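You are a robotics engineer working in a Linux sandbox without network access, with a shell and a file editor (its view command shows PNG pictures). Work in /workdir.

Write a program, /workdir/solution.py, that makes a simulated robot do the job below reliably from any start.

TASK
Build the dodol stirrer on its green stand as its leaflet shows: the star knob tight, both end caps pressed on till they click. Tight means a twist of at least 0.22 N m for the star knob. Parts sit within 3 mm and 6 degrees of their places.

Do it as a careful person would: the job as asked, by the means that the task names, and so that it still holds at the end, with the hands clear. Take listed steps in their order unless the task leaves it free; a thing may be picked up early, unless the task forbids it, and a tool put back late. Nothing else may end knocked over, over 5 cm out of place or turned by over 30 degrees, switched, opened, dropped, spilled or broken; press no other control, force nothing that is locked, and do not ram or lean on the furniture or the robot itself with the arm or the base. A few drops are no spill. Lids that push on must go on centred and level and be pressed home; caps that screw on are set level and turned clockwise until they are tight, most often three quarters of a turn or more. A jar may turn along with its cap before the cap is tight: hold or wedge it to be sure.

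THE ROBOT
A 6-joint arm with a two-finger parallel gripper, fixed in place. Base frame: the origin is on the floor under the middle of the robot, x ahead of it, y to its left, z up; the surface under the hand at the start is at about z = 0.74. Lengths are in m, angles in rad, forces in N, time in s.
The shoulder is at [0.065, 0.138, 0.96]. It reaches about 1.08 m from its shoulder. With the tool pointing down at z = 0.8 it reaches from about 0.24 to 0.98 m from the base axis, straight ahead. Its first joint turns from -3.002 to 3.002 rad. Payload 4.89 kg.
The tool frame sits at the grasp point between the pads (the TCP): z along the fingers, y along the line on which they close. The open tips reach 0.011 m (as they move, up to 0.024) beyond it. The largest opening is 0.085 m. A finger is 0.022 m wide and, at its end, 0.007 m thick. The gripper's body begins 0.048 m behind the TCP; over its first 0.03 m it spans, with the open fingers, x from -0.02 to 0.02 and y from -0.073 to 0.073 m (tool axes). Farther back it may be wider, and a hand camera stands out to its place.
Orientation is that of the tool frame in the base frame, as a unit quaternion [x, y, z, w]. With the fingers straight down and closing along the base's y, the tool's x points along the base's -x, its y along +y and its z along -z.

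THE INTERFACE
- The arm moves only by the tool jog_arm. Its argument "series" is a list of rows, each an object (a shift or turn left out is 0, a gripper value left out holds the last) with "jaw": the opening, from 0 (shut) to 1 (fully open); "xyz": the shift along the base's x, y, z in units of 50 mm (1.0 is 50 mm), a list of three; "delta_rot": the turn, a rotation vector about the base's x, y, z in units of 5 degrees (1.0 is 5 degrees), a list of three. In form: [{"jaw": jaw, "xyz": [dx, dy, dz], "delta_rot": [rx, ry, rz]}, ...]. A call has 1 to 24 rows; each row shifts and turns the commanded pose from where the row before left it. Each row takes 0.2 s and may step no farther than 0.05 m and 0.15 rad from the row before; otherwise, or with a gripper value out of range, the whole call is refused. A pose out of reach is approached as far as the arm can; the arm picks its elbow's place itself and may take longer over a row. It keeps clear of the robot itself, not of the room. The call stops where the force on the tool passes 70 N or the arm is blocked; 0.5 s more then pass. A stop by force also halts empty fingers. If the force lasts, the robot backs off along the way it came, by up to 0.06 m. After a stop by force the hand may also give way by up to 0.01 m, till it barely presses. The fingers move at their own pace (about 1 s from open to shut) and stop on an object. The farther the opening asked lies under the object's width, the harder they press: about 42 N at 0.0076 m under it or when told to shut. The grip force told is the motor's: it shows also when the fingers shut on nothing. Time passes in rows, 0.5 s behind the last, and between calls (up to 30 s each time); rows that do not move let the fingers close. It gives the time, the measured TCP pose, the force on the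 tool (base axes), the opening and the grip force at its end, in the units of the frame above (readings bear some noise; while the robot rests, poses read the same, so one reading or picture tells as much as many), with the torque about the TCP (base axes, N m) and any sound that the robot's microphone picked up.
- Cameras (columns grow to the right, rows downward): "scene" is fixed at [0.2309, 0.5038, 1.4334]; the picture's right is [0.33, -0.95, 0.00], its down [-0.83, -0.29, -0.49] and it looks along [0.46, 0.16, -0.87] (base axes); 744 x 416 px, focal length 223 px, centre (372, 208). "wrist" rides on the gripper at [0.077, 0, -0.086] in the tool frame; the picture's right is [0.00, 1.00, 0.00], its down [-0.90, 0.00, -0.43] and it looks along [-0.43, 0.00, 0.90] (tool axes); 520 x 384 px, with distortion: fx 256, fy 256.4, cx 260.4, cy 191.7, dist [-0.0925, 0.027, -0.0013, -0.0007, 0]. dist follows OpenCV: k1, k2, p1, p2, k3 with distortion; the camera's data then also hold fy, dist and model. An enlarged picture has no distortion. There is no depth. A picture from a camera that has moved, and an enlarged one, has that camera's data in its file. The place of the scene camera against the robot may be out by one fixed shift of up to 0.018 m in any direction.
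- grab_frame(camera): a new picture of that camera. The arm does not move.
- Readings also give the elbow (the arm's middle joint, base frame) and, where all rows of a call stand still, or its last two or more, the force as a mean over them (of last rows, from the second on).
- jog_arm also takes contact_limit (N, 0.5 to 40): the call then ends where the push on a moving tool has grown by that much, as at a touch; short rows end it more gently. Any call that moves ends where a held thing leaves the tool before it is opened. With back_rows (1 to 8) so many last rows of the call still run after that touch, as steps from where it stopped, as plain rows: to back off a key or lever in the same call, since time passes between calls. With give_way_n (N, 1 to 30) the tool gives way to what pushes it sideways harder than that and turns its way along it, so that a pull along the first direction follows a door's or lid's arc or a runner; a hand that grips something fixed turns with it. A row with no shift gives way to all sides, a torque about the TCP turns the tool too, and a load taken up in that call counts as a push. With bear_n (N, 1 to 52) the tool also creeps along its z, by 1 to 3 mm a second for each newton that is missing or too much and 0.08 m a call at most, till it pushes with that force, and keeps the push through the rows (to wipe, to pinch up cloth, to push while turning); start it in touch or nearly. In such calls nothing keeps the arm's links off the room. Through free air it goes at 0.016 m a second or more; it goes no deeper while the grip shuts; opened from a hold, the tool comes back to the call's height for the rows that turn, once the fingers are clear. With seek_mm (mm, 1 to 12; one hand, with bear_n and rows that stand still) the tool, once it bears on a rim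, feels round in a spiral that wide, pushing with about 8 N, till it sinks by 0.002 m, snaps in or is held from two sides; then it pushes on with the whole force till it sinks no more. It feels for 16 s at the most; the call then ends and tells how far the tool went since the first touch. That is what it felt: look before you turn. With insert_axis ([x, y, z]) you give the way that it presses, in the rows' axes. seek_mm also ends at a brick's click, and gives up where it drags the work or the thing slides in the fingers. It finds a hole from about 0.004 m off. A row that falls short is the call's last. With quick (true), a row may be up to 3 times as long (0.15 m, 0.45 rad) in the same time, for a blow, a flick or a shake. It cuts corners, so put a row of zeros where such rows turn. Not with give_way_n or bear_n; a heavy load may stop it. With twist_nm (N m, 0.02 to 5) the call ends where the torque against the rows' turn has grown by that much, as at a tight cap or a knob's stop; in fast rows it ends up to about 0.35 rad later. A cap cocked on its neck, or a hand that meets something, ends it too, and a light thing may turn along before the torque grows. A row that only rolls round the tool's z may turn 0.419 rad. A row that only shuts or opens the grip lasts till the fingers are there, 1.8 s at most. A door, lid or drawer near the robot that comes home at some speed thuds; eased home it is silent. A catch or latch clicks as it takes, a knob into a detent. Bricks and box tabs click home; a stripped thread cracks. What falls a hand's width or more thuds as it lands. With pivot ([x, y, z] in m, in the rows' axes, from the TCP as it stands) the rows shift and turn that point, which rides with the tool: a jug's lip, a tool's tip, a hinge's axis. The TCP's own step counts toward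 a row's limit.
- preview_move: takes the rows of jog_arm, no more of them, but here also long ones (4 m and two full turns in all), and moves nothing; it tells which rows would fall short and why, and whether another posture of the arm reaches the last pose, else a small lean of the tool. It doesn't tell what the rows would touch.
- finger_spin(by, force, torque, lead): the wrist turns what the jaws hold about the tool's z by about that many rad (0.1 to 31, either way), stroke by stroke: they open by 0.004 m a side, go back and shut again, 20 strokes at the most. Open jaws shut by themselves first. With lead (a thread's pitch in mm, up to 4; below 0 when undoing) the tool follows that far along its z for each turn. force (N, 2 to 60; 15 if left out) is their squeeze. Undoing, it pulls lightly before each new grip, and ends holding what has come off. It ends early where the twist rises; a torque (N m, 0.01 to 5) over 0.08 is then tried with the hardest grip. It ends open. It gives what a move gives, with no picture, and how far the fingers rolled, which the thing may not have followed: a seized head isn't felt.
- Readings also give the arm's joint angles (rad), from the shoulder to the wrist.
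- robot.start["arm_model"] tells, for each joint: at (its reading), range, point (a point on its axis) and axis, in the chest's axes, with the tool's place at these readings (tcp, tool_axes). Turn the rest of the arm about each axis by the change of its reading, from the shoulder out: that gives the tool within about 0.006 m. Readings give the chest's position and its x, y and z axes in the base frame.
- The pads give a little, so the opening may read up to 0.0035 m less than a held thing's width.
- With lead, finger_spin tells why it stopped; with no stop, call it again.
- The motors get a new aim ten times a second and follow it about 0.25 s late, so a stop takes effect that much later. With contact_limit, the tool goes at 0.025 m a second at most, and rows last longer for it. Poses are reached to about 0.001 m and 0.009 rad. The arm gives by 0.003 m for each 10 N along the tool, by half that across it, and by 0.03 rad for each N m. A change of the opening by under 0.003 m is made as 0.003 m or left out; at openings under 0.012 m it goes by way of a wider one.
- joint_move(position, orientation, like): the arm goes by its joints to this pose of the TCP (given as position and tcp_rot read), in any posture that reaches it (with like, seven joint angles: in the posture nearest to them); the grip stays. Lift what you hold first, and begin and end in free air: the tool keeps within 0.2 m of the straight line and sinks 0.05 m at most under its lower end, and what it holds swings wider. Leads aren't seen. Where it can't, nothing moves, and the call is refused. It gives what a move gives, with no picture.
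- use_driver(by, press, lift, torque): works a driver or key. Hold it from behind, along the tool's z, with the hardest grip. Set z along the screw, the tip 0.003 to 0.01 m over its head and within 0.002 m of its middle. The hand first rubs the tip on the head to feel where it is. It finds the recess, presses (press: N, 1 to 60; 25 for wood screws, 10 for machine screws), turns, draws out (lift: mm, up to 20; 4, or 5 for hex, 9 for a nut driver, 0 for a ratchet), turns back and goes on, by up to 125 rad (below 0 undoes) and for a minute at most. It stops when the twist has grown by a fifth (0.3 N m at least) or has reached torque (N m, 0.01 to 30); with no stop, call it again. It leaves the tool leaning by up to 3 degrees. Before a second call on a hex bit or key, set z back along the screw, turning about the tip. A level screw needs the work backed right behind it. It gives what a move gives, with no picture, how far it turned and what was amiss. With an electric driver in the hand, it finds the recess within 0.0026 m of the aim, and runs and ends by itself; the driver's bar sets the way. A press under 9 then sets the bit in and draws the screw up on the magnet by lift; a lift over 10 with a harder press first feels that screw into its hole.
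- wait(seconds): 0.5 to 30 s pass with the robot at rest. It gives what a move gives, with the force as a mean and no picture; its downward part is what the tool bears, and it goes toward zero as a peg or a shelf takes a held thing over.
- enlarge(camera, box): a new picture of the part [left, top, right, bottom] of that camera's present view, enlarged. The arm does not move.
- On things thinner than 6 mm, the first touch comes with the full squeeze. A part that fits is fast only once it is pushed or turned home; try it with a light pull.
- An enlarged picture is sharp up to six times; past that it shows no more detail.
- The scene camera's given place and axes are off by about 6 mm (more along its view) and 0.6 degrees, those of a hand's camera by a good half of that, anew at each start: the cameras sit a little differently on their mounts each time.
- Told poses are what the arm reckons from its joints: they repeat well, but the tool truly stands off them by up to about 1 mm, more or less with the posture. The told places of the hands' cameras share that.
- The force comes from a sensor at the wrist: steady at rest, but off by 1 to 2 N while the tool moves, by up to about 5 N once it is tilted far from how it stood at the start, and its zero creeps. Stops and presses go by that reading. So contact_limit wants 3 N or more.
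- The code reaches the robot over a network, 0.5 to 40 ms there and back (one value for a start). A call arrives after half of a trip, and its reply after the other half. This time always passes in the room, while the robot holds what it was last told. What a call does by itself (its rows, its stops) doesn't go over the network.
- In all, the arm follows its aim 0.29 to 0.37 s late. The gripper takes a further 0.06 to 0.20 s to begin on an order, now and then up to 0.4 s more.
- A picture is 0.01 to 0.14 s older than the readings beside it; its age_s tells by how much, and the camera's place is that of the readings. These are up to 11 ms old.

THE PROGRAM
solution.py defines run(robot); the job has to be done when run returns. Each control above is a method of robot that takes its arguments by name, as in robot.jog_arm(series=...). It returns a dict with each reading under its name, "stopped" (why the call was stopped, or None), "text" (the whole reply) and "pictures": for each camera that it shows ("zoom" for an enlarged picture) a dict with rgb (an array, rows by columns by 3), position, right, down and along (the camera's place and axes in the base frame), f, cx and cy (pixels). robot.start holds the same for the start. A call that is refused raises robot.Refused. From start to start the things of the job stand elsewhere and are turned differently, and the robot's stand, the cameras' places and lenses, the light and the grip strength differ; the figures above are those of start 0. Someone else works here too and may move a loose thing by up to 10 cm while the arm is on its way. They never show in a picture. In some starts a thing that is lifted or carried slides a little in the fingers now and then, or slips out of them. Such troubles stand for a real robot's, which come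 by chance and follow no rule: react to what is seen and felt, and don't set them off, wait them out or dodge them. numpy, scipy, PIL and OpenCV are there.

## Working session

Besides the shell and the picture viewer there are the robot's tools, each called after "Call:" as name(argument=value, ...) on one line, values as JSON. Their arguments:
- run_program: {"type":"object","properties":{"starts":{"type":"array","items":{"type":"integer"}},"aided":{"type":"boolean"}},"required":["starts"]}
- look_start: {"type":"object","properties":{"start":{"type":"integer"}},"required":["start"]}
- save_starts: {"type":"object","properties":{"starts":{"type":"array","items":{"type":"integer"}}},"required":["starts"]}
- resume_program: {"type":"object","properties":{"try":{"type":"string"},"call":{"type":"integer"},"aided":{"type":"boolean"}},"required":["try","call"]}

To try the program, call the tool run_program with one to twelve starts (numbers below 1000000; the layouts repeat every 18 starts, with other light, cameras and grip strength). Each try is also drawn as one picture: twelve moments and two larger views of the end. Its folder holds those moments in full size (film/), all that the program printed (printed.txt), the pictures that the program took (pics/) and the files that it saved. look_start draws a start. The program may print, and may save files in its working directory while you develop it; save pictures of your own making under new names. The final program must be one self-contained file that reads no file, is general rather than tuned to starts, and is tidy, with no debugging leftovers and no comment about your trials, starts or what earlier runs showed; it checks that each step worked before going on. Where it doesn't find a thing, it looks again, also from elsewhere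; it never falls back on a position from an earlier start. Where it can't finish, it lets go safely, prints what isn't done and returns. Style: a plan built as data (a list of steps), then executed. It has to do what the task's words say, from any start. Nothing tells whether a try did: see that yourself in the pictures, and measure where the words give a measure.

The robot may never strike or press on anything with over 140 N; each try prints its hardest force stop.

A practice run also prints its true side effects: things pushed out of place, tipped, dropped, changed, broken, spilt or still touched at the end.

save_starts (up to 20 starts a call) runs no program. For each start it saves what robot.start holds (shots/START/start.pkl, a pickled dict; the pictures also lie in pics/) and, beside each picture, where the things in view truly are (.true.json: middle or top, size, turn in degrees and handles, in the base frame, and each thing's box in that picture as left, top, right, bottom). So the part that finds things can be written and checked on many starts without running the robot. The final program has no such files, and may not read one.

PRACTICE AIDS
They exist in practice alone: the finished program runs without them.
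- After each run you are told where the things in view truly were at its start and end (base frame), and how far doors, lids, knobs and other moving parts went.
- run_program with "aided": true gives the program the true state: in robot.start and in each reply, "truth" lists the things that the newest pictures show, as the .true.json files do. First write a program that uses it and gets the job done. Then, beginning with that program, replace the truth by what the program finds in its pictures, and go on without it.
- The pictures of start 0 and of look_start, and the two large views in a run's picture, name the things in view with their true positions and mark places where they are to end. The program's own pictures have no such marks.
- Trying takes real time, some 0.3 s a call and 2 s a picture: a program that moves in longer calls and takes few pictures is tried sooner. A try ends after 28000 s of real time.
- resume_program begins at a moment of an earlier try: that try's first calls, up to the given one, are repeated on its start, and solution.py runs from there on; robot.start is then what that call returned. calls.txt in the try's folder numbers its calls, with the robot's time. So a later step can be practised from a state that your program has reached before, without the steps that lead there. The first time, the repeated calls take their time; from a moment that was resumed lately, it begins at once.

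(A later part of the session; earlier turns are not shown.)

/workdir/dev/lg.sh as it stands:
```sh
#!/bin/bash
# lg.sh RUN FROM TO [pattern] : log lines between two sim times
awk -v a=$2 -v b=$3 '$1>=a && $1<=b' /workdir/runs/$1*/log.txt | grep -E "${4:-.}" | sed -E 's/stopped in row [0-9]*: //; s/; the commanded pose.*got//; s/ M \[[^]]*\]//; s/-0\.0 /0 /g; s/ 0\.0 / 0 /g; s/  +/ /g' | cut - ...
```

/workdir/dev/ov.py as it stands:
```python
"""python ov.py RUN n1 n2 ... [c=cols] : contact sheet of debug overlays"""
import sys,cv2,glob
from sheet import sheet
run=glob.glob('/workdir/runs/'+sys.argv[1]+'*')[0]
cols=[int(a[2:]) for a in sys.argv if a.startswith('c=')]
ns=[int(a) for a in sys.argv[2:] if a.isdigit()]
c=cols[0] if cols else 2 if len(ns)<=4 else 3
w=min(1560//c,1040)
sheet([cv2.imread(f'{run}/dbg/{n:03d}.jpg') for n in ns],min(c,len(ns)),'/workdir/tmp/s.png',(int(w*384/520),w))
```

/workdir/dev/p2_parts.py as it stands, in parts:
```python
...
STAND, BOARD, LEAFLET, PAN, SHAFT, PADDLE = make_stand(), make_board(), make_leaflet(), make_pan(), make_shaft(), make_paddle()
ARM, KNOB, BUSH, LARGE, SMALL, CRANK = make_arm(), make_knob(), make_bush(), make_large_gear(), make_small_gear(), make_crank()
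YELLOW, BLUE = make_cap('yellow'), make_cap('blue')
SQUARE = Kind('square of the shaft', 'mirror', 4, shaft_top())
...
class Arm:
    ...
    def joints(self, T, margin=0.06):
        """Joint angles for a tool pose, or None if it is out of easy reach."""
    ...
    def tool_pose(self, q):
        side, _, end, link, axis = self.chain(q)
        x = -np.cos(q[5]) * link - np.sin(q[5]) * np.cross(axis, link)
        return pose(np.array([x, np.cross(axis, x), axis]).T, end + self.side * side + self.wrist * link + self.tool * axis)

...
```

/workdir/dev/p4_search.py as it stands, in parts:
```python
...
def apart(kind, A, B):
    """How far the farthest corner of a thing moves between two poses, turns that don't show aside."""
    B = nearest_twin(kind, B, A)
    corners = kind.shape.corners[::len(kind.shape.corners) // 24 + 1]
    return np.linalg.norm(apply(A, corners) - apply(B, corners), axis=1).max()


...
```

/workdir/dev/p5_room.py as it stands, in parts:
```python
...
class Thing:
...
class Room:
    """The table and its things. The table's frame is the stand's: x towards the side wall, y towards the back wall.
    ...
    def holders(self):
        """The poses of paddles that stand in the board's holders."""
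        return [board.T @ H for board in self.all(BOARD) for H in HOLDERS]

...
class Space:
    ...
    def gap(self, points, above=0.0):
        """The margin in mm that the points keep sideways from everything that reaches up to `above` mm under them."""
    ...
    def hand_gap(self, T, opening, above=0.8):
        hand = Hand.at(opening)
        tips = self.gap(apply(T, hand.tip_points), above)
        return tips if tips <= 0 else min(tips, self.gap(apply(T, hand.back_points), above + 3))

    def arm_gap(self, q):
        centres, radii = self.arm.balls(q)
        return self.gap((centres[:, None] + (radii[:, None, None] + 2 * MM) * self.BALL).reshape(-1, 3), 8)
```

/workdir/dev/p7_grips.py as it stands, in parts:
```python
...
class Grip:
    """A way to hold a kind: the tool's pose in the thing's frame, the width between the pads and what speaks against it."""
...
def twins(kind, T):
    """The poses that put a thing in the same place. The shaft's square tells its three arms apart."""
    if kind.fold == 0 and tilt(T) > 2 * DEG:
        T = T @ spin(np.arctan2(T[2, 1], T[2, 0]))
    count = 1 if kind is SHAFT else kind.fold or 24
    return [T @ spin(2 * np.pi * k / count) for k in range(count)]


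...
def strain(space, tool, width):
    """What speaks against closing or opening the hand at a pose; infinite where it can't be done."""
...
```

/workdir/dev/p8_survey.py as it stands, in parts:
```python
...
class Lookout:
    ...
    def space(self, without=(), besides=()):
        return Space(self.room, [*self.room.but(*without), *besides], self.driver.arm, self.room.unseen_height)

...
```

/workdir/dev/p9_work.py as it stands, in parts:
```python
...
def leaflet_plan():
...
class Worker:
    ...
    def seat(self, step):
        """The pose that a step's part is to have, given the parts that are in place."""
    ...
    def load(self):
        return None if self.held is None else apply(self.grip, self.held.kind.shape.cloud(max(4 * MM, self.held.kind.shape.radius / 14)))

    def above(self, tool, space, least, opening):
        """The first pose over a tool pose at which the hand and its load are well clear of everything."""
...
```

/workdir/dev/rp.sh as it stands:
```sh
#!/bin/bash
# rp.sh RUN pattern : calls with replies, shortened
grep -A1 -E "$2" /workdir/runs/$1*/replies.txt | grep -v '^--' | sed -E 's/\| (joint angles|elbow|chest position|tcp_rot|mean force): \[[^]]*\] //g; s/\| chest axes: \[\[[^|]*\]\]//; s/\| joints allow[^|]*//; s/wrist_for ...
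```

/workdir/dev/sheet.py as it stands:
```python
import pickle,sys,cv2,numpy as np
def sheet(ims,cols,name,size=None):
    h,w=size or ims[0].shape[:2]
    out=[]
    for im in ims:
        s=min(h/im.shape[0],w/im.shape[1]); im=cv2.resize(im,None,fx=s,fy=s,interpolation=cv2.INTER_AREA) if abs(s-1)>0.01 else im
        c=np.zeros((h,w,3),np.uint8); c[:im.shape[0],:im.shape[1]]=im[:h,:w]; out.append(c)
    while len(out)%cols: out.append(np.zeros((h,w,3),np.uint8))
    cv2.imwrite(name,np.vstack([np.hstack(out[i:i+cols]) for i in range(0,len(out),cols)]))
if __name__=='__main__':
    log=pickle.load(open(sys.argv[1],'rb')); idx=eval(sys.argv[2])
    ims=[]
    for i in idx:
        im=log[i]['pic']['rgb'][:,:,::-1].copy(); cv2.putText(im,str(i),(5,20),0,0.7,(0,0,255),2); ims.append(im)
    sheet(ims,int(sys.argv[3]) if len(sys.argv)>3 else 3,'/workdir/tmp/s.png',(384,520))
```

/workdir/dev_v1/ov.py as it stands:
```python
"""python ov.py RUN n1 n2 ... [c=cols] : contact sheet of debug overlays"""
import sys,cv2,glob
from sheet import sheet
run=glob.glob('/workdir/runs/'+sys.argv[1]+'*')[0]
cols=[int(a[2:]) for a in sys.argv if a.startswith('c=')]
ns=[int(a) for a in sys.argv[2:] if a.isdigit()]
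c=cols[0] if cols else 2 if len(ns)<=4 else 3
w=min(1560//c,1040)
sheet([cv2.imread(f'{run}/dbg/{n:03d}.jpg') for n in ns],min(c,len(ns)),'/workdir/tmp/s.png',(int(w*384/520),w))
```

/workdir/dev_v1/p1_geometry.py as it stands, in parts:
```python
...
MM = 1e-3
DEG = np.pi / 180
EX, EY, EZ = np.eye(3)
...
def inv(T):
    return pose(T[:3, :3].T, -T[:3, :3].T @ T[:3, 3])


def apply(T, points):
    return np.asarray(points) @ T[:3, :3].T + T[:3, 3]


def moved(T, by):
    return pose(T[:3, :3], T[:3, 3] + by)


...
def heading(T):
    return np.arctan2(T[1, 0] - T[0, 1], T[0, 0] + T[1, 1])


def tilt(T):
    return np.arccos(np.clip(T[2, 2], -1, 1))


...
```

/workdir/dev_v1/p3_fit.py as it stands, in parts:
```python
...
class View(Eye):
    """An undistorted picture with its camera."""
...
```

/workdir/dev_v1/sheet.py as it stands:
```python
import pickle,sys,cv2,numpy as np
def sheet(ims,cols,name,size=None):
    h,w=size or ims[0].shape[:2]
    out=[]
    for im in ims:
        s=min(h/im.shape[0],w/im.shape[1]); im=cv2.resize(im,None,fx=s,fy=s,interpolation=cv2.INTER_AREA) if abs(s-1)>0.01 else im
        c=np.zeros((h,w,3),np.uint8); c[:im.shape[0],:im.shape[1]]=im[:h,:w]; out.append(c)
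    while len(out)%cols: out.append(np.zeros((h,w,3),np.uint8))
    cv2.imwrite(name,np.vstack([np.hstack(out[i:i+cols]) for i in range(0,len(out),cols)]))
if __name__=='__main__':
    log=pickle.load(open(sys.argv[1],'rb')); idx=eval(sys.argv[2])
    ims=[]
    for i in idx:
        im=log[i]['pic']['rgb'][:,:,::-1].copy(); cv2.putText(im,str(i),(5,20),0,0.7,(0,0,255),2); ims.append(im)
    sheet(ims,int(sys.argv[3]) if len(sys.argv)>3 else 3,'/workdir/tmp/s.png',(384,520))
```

```bash
cd /workdir/dev; cat > rs.py <<'EOF'
"""restores a worker from a debug pickle (development only)"""
import pickle,glob,sys,time
from measure import draw
from sheet import sheet
import p8_survey,p9_work
from p9_work import *
for m in (p8_survey,p9_work): m.note=lambda *a,**k:None; m.motion=lambda *a:0; m.snapshot=lambda *a:None
KINDS={k.name:k for k in (STAND,BOARD,LEAFLET,PAN,SHAFT,PADDLE,ARM,KNOB,BUSH,LARGE,SMALL,CRANK,YELLOW,BLUE,SQUARE)}
class R: pass
def unpack(d,w):
    rgb=cv2.imdecode(d['jpg'],1); t=d['told']
    v=View(dict(rgb=rgb,right=t[:3,0],down=t[:3,1],along=t[:3,2],position=t[:3,3],f=d['f'],cx=d['centre'][0]+0.5,cy=d['centre'][1]+0.5),w.driver.cameras[d['cam']])
    v.hidden=d['hidden'].astype(float); v.tool=d['tool']; return v
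def restore(run,name):
    run=glob.glob('/workdir/runs/'+run+'*')[0]
    name='%03d'%name if isinstance(name,int) else name
    D=pickle.load(open(f'{run}/dbg/{name}.pkl','rb')); r=R(); r.start=pickle.load(open(f'{run}/dbg/start.pkl','rb'))
    w=Worker(r,leaflet_plan()); w.driver.reply=D['reply']
    for k,(m,t) in D['cams'].items(): w.driver.cameras[k].mount=m; w.driver.cameras[k].table=t
    things=[]
    for n,T,fitted,level,held in D['things']:
        th=Thing(KINDS[n],T); th.fitted,th.level,th.sure=fitted,level,True; things.append(th)
        if held: w.held=th; w.grip=D['grip']; w.width=w.driver.width
    room=w.lookout.room=Room(things[0],things); room.side,room.back,room.unseen_height=D['side'],D['back'],0
    for s in w.plan:
        c=[t for t in things if t.fitted and t.kind is s.kind and apart(s.kind,t.T,w.seat(s))<0.02 or t.fitted and t.kind is s.kind and s.kind is not PADDLE]
        if c: s.thing=c[0]
    w.D=D; w.view=unpack(D['view'],w) if 'view' in D else None; w.views=[unpack(v,w) for v in D.get('views',[])]
    w.show=[(KINDS[n],T) for n,T in D.get('show',[])]
    return w
def L(w,T):
    T=inv(w.room.frame)@T; return '<%.1f %.1f %.1f h%.1f t%.1f>'%(*T[:3,3]/MM,heading(T)/DEG,tilt(T)/DEG)
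EOF
./lg.sh 012_start42 331 343; python - <<'EOF'
import sys; sys.path.insert(0,'/workdir/dev')
from rs import *
w=restore('012_start42','trouble1'); d=w.driver
print(d.joints.round(2),L(w,d.tool),w.held and w.held.kind.name)
sp=w.lookout.space([w.held]); g=Grip(PADDLE,inv(w.grip),w.width,0)
T=w.room.holders()[0]
for t in twins(PADDLE,T):
    tool=t@inv(w.grip); print(strain(sp,moved(tool,9*MM*EZ),w.width))
    try:
        A=w.above(tool,sp,0.084,d.width); q=d.arm.joints(A,0); print(L(w,A),q.round(2),sp.arm_gap(q),sp.hand_gap(A,d.width,10),sp.gap(apply(A,w.load()),10))
        for qq in np.linspace(d.joints,q,12): t=d.arm.tool_pose(qq); print('  ',L(w,t),sp.arm_gap(qq),sp.hand_gap(t,d.width,10),sp.gap(apply(t,w.load()),10))
    except Trouble as e: print(e)
EOF
```

```text
 331 verify paddle 0.85 (-0.1 -0.1 0.7 | 1.0 -0.1 -2.1) ERR -2 -1 -2 y-1 t1 #78
 331 parent paddle 0.8 (0.1 -1.3 0 | 0 0 0.6) ERR -2 -0 -2 y-1 t0 #79
 331 pick paddle 5.5 w 50.0 slant 52.5 to <256.8 134.1 10.0 h-1.0 t0.0> False
 335 observe paddle 0.79 0.77 1.0 #80
 335 now <133.6 -56.0 13.3 h-177.5 t90.7> ERR -0 -0 -0 y-1 t1
 337 observe paddle 0.87 0.84 1.1 #81
 337 now <133.6 -56.0 13.1 h-177.6 t90.5> ERR -0 -0 -0 y-1 t0
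 340 down False [-0.03 0.16 0.014]
 342 shut 50.0 37.9 F [-0.5 0.9 1.0] w 50.0
 343 hold paddle 0.87 (-0.2 0.3 0 | -0.1 0.4 0.0) or 0.88 (-4.3 0.2 3.9 | -0.1 10.6 0.1) 50.0 ERR -0 -1 -0 y-0 t0 #82
 343 TROUBLE paddle no free way
[-0.41  0.44  2.55  3.6   1.3  -0.36] <136.6 -122.9 85.0 h91.5 t142.0> paddle
1.008912053344904
<256.3 121.7 159.7 h-90.9 t127.9> [-0.45  0.66  1.88  3.4   1.23  2.86] 12 12 12
   <136.5 -122.8 84.6 h91.5 t142.0> 12 12 12
   <147.4 -98.3 88.9 h107.6 t140.7> 12 12 7
   <158.3 -74.2 93.7 h123.7 t139.5> 12 12 0
   <169.3 -50.5 99.0 h139.7 t138.2> 12 0 0
   <180.3 -27.2 104.9 h155.9 t136.9> 12 0 0
   <191.3 -4.3 111.3 h172.0 t135.6> 12 1 0
   <202.3 18.0 118.2 h-171.9 t134.3> 12 0 0
   <213.3 39.9 125.5 h-155.7 t133.0> 12 0 0
   <224.1 61.2 133.4 h-139.5 t131.7> 12 4 7
   <235.0 82.0 141.7 h-123.3 t130.5> 12 12 12
   <245.7 102.1 150.5 h-107.1 t129.2> 12 12 12
   <256.3 121.7 159.7 h-90.9 t127.9> 12 12 12
inf
out of reach
```

```bash
cd /workdir/dev; ./lg.sh 012_start44 20 410 "blue|pan|TROUBLE|pick|stock" | sed -E 's/mount.*//' | head -50
```

```text
 25 found pan 0.63 <-353.3 -187.0 0 h178.2 t0.0> level
 25 found blue end cap 0.74 <59.6 122.2 8.8 h65.9 t89.6> level
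 64 confirm blue end cap 0.57 0.68 #3
 83 confirm pan 0.81 0.83 #14
 83 stock 15 missing [] 
 83 pick blue end cap 1.7 w 18.0 slant 45.0 to <-180.0 -290.0 0 h90.0 t0.0> False
 88 observe blue end cap 0.38 0.2 6.5 #16
 88 TROUBLE pan the blue end cap is not where it was seen
 90 found blue end cap 0.86 <59.3 106.7 8.8 h-115.9 t89.6> level
 90 found blue end cap 0.41 <603.3 -399.9 10.4 h88.6 t50.1>
 90 stock 17 missing [pan blue end cap] 
 90 pick paddle 3.9 w 50.0 slant 67.5 to <259.9 29.7 10.0 h0 t0.0> False
 181 TROUBLE pan the pan is not to be found
 183 found pan 0.75 <-353.6 -187.0 0 h-174.6 t0.0> level
 183 found blue end cap 0.86 <59.3 106.7 8.8 h-116.0 t89.6> level
 183 stock 26 missing [pan large gear small gear blue end cap paddle shaft] 
 183 TROUBLE pan the pan is not to be found
 281 found pan 0.64 <-353.2 -186.7 0 h178.0 t0.0> level
 281 found blue end cap 0.72 <59.7 122.1 8.9 h66.2 t89.6> level
 293 confirm pan 0.81 0.83 #27
 297 confirm blue end cap 0.83 0.86 #28
 305 stock 34 missing [] 
 305 pick blue end cap 3.9 w 18.0 slant 52.5 to <-180.0 -290.0 0 h90.0 t0.0> False
 309 observe blue end cap 0.78 0.75 7.3 #35
 309 pick blue end cap 3.5 w 18.0 slant 30.0 to <-180.0 -290.0 0 h90.0 t0.0> False
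 311 observe blue end cap 0.76 0.7 0.89 #36
 312 observe blue end cap 0.71 0.65 3.6 #37
 312 TROUBLE pan the blue end cap has moved
 314 stock 38 missing [pan star knob paddle crank paddle shaft] 
 314 pick blue end cap 4.5 w 18.0 slant 52.5 to <-216.0 -278.0 0 h90.0 t0.0> False
 401 observe blue end cap 0.78 0.74 6.1 #39
 401 pick blue end cap 3.5 w 18.0 slant 30.0 to <-216.0 -278.0 0 h90.0 t0.0> False
 402 observe blue end cap 0.76 0.7 1.2 #40
 403 observe blue end cap 0.69 0.63 3.1 #41
 403 TROUBLE pan the blue end cap has moved
```

```bash
cd /workdir/dev; python ov.py 012_start44 3 16 28 35 36 37; ./lg.sh 012_start44 60 320 "now" | sed -n '2p;14p;20,23p'
```

```text
 63 now <165.5 42.6 12.4 h61.5 t83.6> level ERR 0 -0 -0 y-0 t1
 154 now <165.6 42.6 12.4 h61.6 t83.6> level ERR 0 -0 -0 y-0 t1
 181 now <260.7 33.3 10.0 h-1.3 t0.0> level ERR 0 -1 -0 y-0 t0
 293 now <-353.8 -186.1 0 h178.3 t0.0> level ERR 1 0 -0 y0 t0
 297 now <59.9 122.5 8.8 h64.7 t89.6> level ERR 1 -1 -0 y0 t-0
 300 now <416.5 47.8 8.0 h89.5 t0.0> level ERR 0 -0 0 y-0 t0
```

View /workdir/tmp/s.png

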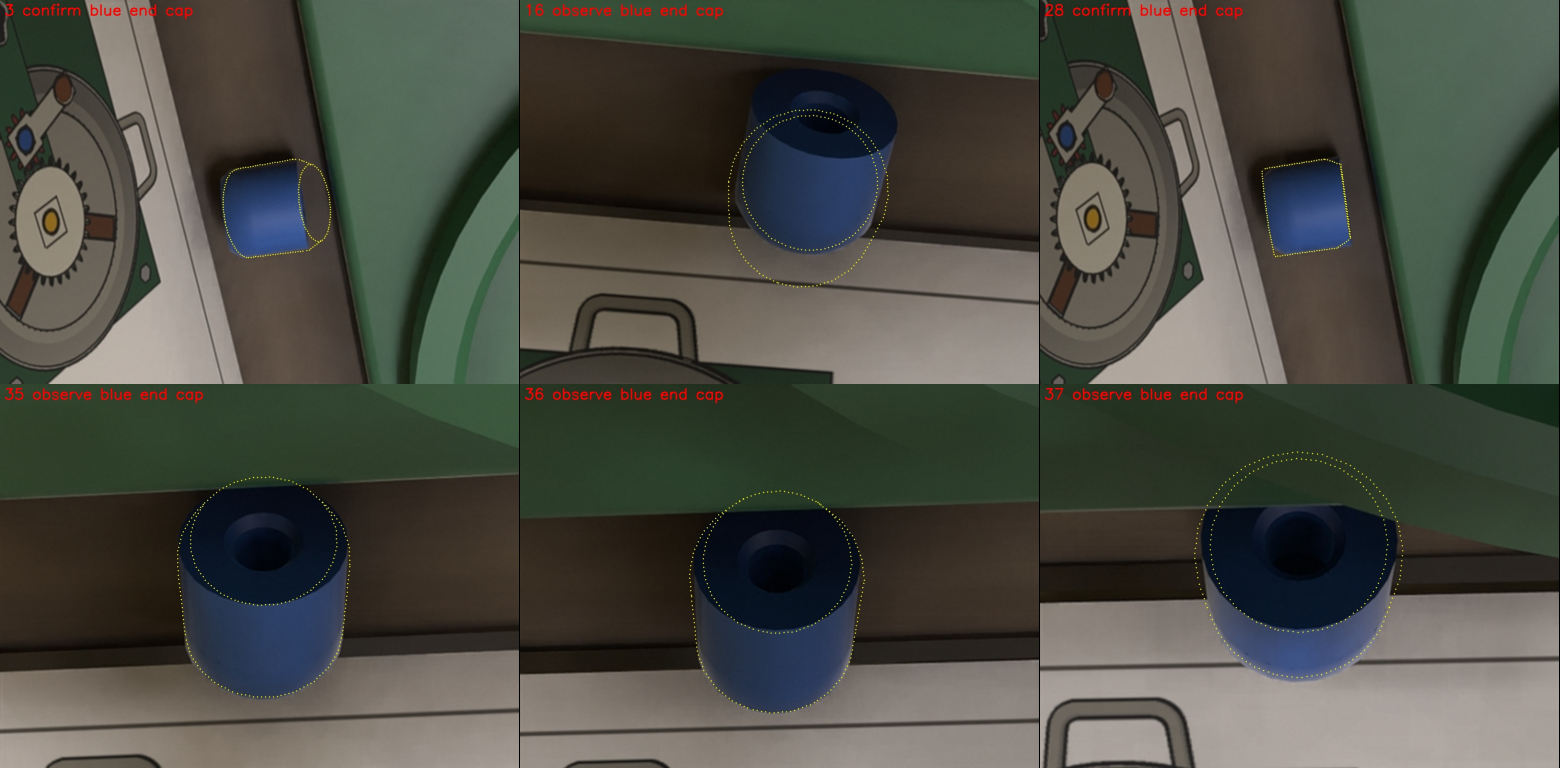

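```bash
cd /workdir/dev; ./lg.sh 012_start56 255 305 "TROUBLE|observe|confirm paddle sh|found|pick" | sed -E 's/mount.*//' ; ./lg.sh 012_start56 712 990 "TROUBLE|hold|found small|confirm small|pick|stock|SOUND|shut|lower" | sed -E 's/mount.*//; s/\{.*heard/heard/'; ./lg.sh 012_start43 0 1200 "lower|seek|work" | awk '{printf "%s %s %s %s %s %s; ",$1,$2,$3,$4,$5,$6; if($2=="work")printf "%s; ",$7}' | cut -c1-2300
```

```text
 265 pick paddle shaft 0.51 w 12.0 slant 7.5 to <0.8 -0.2 14.5 h0.0 t0.0> True
 272 observe paddle shaft 0.058 0.058 9.6 #65
 272 TROUBLE paddle shaft the paddle shaft is not where it was seen
 290 confirm paddle shaft 0.55 0.034 #66
 295 confirm paddle shaft 0.33 0.27 #68
 295 found paddle shaft 0.57 <382.1 62.1 16.4 h-70.5 t50.6> level
 302 confirm paddle shaft 0.6 0.6 #69
 302 pick paddle shaft 4.1 w 12.0 slant 67.5 to <-285.0 -146.0 0 h-45.0 t0.0> False
 712 lower True [-1.1 -0.03 1.7] F [-0.5 0.1 1.2] w 31.2
 723 pick large gear 1.3 w 26.9 slant 7.5 to <0.3 1.7 128.0 h0.6 t0.0> True
 733 shut 26.8 39.4 F [-0.4 -0.4 1.6] w 26.8
 735 hold large gear 0.76 (0.0 0.5 0 | 0 0.1 -0.1) or 0.78 (-0.1 0.5 0.2 | -0.1 0.4 -0.2) 26.8 ERR -0 0 0 y-0 t0 #151
 738 SOUND heard': 'thud', 'stopped in row 13': 'the held thing left the tool; the commanded pose is now t
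 738 TROUBLE large gear a part slipped out of the fingers
 763 stock 155 missing [] 
 763 pick large gear 0.78 w 26.9 slant 0 to <0.3 1.7 128.0 h0.6 t0.0> True
 773 shut 26.8 39.8 F [-0.5 -0.2 1.2] w 26.8
 775 hold large gear 0.75 (-0.1 0.5 0 | -0.1 0 0.0) or 0.75 (-0.1 0.5 0.1 | -0.2 -0.2 0.0) 26.8 ERR -0 -0 -0 y-0 t0 #158
 781 hold large gear 0.66 (0.0 0.1 0 | 0 -0.1 -0.0) or 0.67 (0.0 0.1 0.2 | 0.1 -0.3 0.0) 26.8 ERR 1 0 0 y-0 t-1 #159
 782 hold large gear 0.73 (0.0 0 0.0 | 0 -0.1 -0.0) or 0.72 (0.0 0.1 0.1 | 0 -0.2 0.0) 26.8 ERR 1 -0 -1 y-0 t0 #161
 788 lower True [-0.41 0.047 2.2] F [-0.3 -1.0 0.6] w 26.8
 807 pick small gear 0.59 w 24.0 slant 0 to <60.7 0.6 128.0 h14.7 t0.0> True
 817 shut 24.0 39.5 F [-0.4 -0.4 0.7] w 24.0
 819 TROUBLE small gear a part slipped out of the fingers
 821 found small gear 0.39 <320.0 -15.5 62.2 h164.7 t167.0>
 821 stock 167 missing [small gear] 
 821 TROUBLE small gear the small gear is not to be found
 919 stock 168 missing [small gear] 
 919 TROUBLE small gear the small gear is not to be found
 968 stock 169 missing [small gear] 
 968 TROUBLE small gear the small gear is not to be found
 983 SOUND heard': 'thud', 'stopped in row 12': 'the held thing left the tool; the commanded pose is now t
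118 lower False [-0.24 1.0 0.12]; 141 lower False [0.028 0.49 0.65]; 164 lower False [0.04 0.44 1.3]; 187 lower False [-0.12 0.047 1.0]; 214 lower False [-0.41 -0.17 1.2]; 240 lower False [0.23 -0.85 5.6]; 265 lower True [-0.67 -0.19 2.4]; 269 work 8 None [-0.69 0.081; 2.2]; 273 work 8 None [-0.25 0.42; 2.1]; 277 work 20 None [1.6 -0.6; 0.19]; 301 lower False [-0.061 0.56 0.37]; 326 lower False [-0.41 0.039 7.2]; 353 lower False [1.1 0.93 2.4]; 357 work 8 None [1.1 1.2; 2.2]; 361 work 8 None [0.84 1.0; 2.1]; 365 work 20 None [1.3 2.2; 0.11]; 391 lower False [0.16 -0.69 -0.015]; 422 lower False [-0.25 1.3 5.6]; 448 lower True [0.3 0.49 1.7]; 452 work 8 None [0.73 1.2; 1.3]; 498 lower False [0.1 0.12 1.1]; 523 lower True [-0.063 0.19 11.2]; 527 work 8 None [0.63 0.84; 10.5]; 531 work 8 None [0.48 0.83; 9.9]; 535 work 20 None [0.82 1.0; 9.6]; 539 work 35 None [1.3 1.4; 8.4]; 583 lower True [-0.18 0.08 1.9]; 587 work 8 None [-0.12 0.48; 1.7]; 591 work 8 None [-0.3 0.75; 1.3]; 619 lower False [0.34 -0.035 0.15]; 639 lower True [0.76 0.21 9.7]; 838 lower True [0.68 1.1 2.0]; 841 work 8 None [0.74 1.1; 1.9]; 845 work 8 None [0.34 1.4; 1.8]; 849 work 20 None [0.83 1.0; 0.58]; 876 lower True [-0.63 0.16 2.2]; 880 work 8 None [-0.59 0.48; 2.2]; 884 work 8 None [-0.76 0.29; 2.2]; 888 work 20 None [-0.6 0.86; 2.2]; 892 work 35 None [-0.32 1.0; 1.7]; 930 lower True [-0.19 -0.057 2.5]; 934 work 8 None [-0.16 0.072; 2.4]; 938 work 8 None [-0.35 0.13; 2.4]; 942 work 20 None [-0.49 0.31; 2.4]; 945 work 35 None [-0.17 0.74; 2.1]; 976 lower False [-0.28 0.46 3.2]; 980 work 8 None [-0.39 0.65; 3.2]; 983 work 8 None [-0.39 0.74; 3.1]; 987 work 20 None [-0.3 0.84; 2.7]; 991 work 35 None [2.1 1.3; -11.6]; 1017 lower True [-0.1 0.62 2.2]; 1021 work 8 None [-0.11 0.56; 2.2]; 1025 work 8 None [0.11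 0.85; 2.2]; 1028 work 20 None [0.28 0.82; 2.1]; 1032 work 35 None [0.66 1.1; 0.22]; 1072 lower True [-0.11 0.44 2.3]; 1076 work 8 None [0.22 0.46; 2.2]; 1080 work 8 None [0.25 0.32; 2.2]; 1083 work 20 None [0.72 0.3; 2.1]; 1087 work 35 None [0.97 0.73; -0.13]; 1110 lower True [0.45 0.068 3.5]; 1141 lower True [-0.052 -0.53 3.7]; 
```

```bash
cd /workdir/dev; ./rp.sh 012_start56 "^jog" | grep -E "time_s: (73[3-9]|74[0-2]|81[5-9]|82[0-9]|9[0-9][0-9])\." | sed -E 's/torque: \[[^]]*\] \| //; s/; the comm.*//' | cut -c1-200; ./lg.sh 012_start43 505 545 "hold|parent|verify|pick"; ./lg.sh 012_start43 440 460 "verify"
```

```text
   time_s: 733.2 | p: [0.3722, 0.1188, 0.7781] | F: [-0.4, -0.4, 1.6] | width: 0.0268 | force: 39.4 
   time_s: 735.1 | p: [0.373, 0.1182, 0.8384] | F: [-0.4, -0.4, -0.5] | width: 0.0268 | force: 39.6 
   time_s: 738.4 | p: [0.4947, 0.4191, 0.9771] | F: [-0.1, -0.2, 0.4] | width: 0.0 | force: 29.9 | heard: thud | stopped in row 13: the held thing left the tool
   time_s: 740.2 | p: [0.4941, 0.4188, 1.037] | F: [-0.2, 0.0, 0.1] | width: 0.0 | force: 29.1 
   time_s: 742.0 | p: [0.396, 0.2601, 1.1635] | F: [-0.2, 0.0, 0.5] | width: 0.0 | force: 29.5 
   time_s: 816.4 | p: [0.5872, 0.428, 0.7955] | F: [-0.5, -0.4, 0.8] | width: 0.032 | force: 0.1 
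   time_s: 817.8 | p: [0.5872, 0.428, 0.7956] | F: [-0.4, -0.4, 0.7] | width: 0.024 | force: 39.5 
   time_s: 819.3 | p: [0.5871, 0.4278, 0.8527] | F: [-0.6, -0.5, -0.6] | width: 0.014 | force: 39.8 | stopped in row 5: the held thing left the tool
   time_s: 821.1 | p: [0.5872, 0.4278, 0.9126] | F: [-0.3, -0.1, -0.4] | width: 0.014 | force: 39.6 
   time_s: 904.6 | p: [0.6646, 0.5008, 1.1487] | F: [-0.2, 0.0, -0.7] | width: 0.014 | force: 39.6 
   time_s: 908.1 | p: [0.5244, 0.227, 1.1636] | F: [0.3, -0.3, -0.1] | width: 0.014 | force: 39.5 
   time_s: 913.8 | p: [0.4126, 0.4769, 1.1643] | F: [0.2, -0.8, -0.5] | width: 0.014 | force: 39.6 
   time_s: 914.6 | p: [0.4047, 0.4861, 1.1639] | F: [0.2, -0.6, 0.0] | width: 0.014 | force: 40.0 
   time_s: 917.4 | p: [0.1824, 0.7945, 1.1485] | F: [-0.4, -1.1, -0.8] | width: 0.014 | force: 39.8 
   time_s: 919.7 | p: [0.0149, 0.5899, 1.1639] | F: [0.2, -0.2, 0.1] | width: 0.014 | force: 39.4 
   time_s: 931.1 | p: [0.0155, 0.5905, 1.2245] | F: [0.1, -0.1, -0.7] | width: 0.014 | force: 40.0 
   time_s: 934.6 | p: [0.3961, 0.2601, 1.1631] | F: [-0.3, -0.1, -0.1] | width: 0.014 | force: 40.1 
   time_s: 937.2 | p: [0.6356, 0.4738, 1.1639] | F: [-0.2, -0.4, -0.6] | width: 0.014 | force: 40.1 
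   time_s: 939.7 | p: [0.3591, 0.6632, 1.1637] | F: [0.3, -0.3, -0.3] | width: 0.014 | force: 39.5 
   time_s: 942.0 | p: [0.084, 0.5555, 1.1632] | F: [-0.2, 0.1, -0.3] | width: 0.014 | force: 40.1 
   time_s: 953.9 | p: [0.6638, 0.5012, 1.1493] | F: [-0.2, -0.4, -0.4] | width: 0.014 | force: 39.6 
   time_s: 957.2 | p: [0.5244, 0.227, 1.1632] | F: [-0.1, -0.4, 0.0] | width: 0.014 | force: 39.6 
   time_s: 962.9 | p: [0.4128, 0.4766, 1.1649] | F: [-0.1, -1.2, -0.1] | width: 0.014 | force: 39.7 
   time_s: 963.7 | p: [0.4049, 0.4858, 1.1637] | F: [0.1, -0.9, -0.1] | width: 0.014 | force: 40.4 
   time_s: 966.6 | p: [0.1819, 0.7939, 1.1489] | F: [-0.3, -0.8, -0.7] | width: 0.014 | force: 39.6 
   time_s: 968.9 | p: [0.0156, 0.5904, 1.1641] | F: [-0.2, -0.5, 0.0] | width: 0.014 | force: 40.2 
   time_s: 980.1 | p: [0.016, 0.5907, 1.2252] | F: [0.1, -0.6, -0.3] | width: 0.014 | force: 39.5 
   time_s: 983.0 | p: [0.3628, 0.343, 1.1813] | F: [0.0, -0.1, 0.6] | width: 0.0 | force: 32.1 | heard: thud | stopped in row 12: the held thing left the tool
 515 hold gear arm 0.8 (-0.7 0.5 -0.1 | 0 -0.1 -0.0) or 0.83 (-0.6 0.5 -0.6 | 0 -0.5 -0.0) 44.1 ERR -0 -1 -0 y-0 t0 #132
 517 hold gear arm 0.71 (0.2 0 -0.1 | 0 0.1 0.0) or 0.73 (0.3 0 -0.7 | 0 -0.1 0.0) 44.1 ERR -1 -0 -0 y-0 t0 #133
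 517 parent stand 0.7 (-0.6 0.3 0 | 0 0.0 -0.3) #134
 519 hold gear arm 0.72 (0.0 0 -0.1 | 0 0.0 0.1) or 0.73 (0.1 0 -0.5 | 0 -0.3 0.0) 44.1 ERR -1 -0 0 y0 t0 #135
 519 parent stand 0.76 (0.2 -0.7 0 | 0 0 0.5) #136
 543 verify gear arm 0.62 (0.5 3.0 9.2 | 0.6 -1.1 -1.3) ERR 2 -0 2 y-0 t-4 #137
 455 verify paddle 0.84 (-0.1 -0.3 2.5 | 0.4 -0.2 -0.5) ERR 1 1 0 y0 t0 #117
```

```bash
cd /workdir/dev; wc -l *.py *.sh
```

```text
     9 build.py
    16 data.py
   125 devlog.py
    22 fake.py
    29 m1.py
    22 m2.py
    11 m3.py
    18 m4.py
    33 m5.py
    20 m6.py
     9 m7.py
    63 measure.py
    59 mods.py
     9 ov.py
   221 p1_geometry.py
   273 p2_parts.py
   176 p3_fit.py
   248 p4_search.py
   141 p5_room.py
   160 p5b_find.py
   190 p6_motion.py
   241 p7_grips.py
   208 p8_survey.py
   432 p9_work.py
    32 rs.py
    15 sheet.py
    22 t1.py
    43 t10.py
    14 t11.py
    27 t12.py
     7 t13.py
    31 t14.py
    23 t2.py
    16 t3.py
    22 t4.py
    11 t5.py
    16 t6.py
    22 t7.py
    29 t8.py
     9 t9.py
    10 v1.py
    64 xlib.py
     3 lg.sh
     3 rp.sh
  3154 total
```

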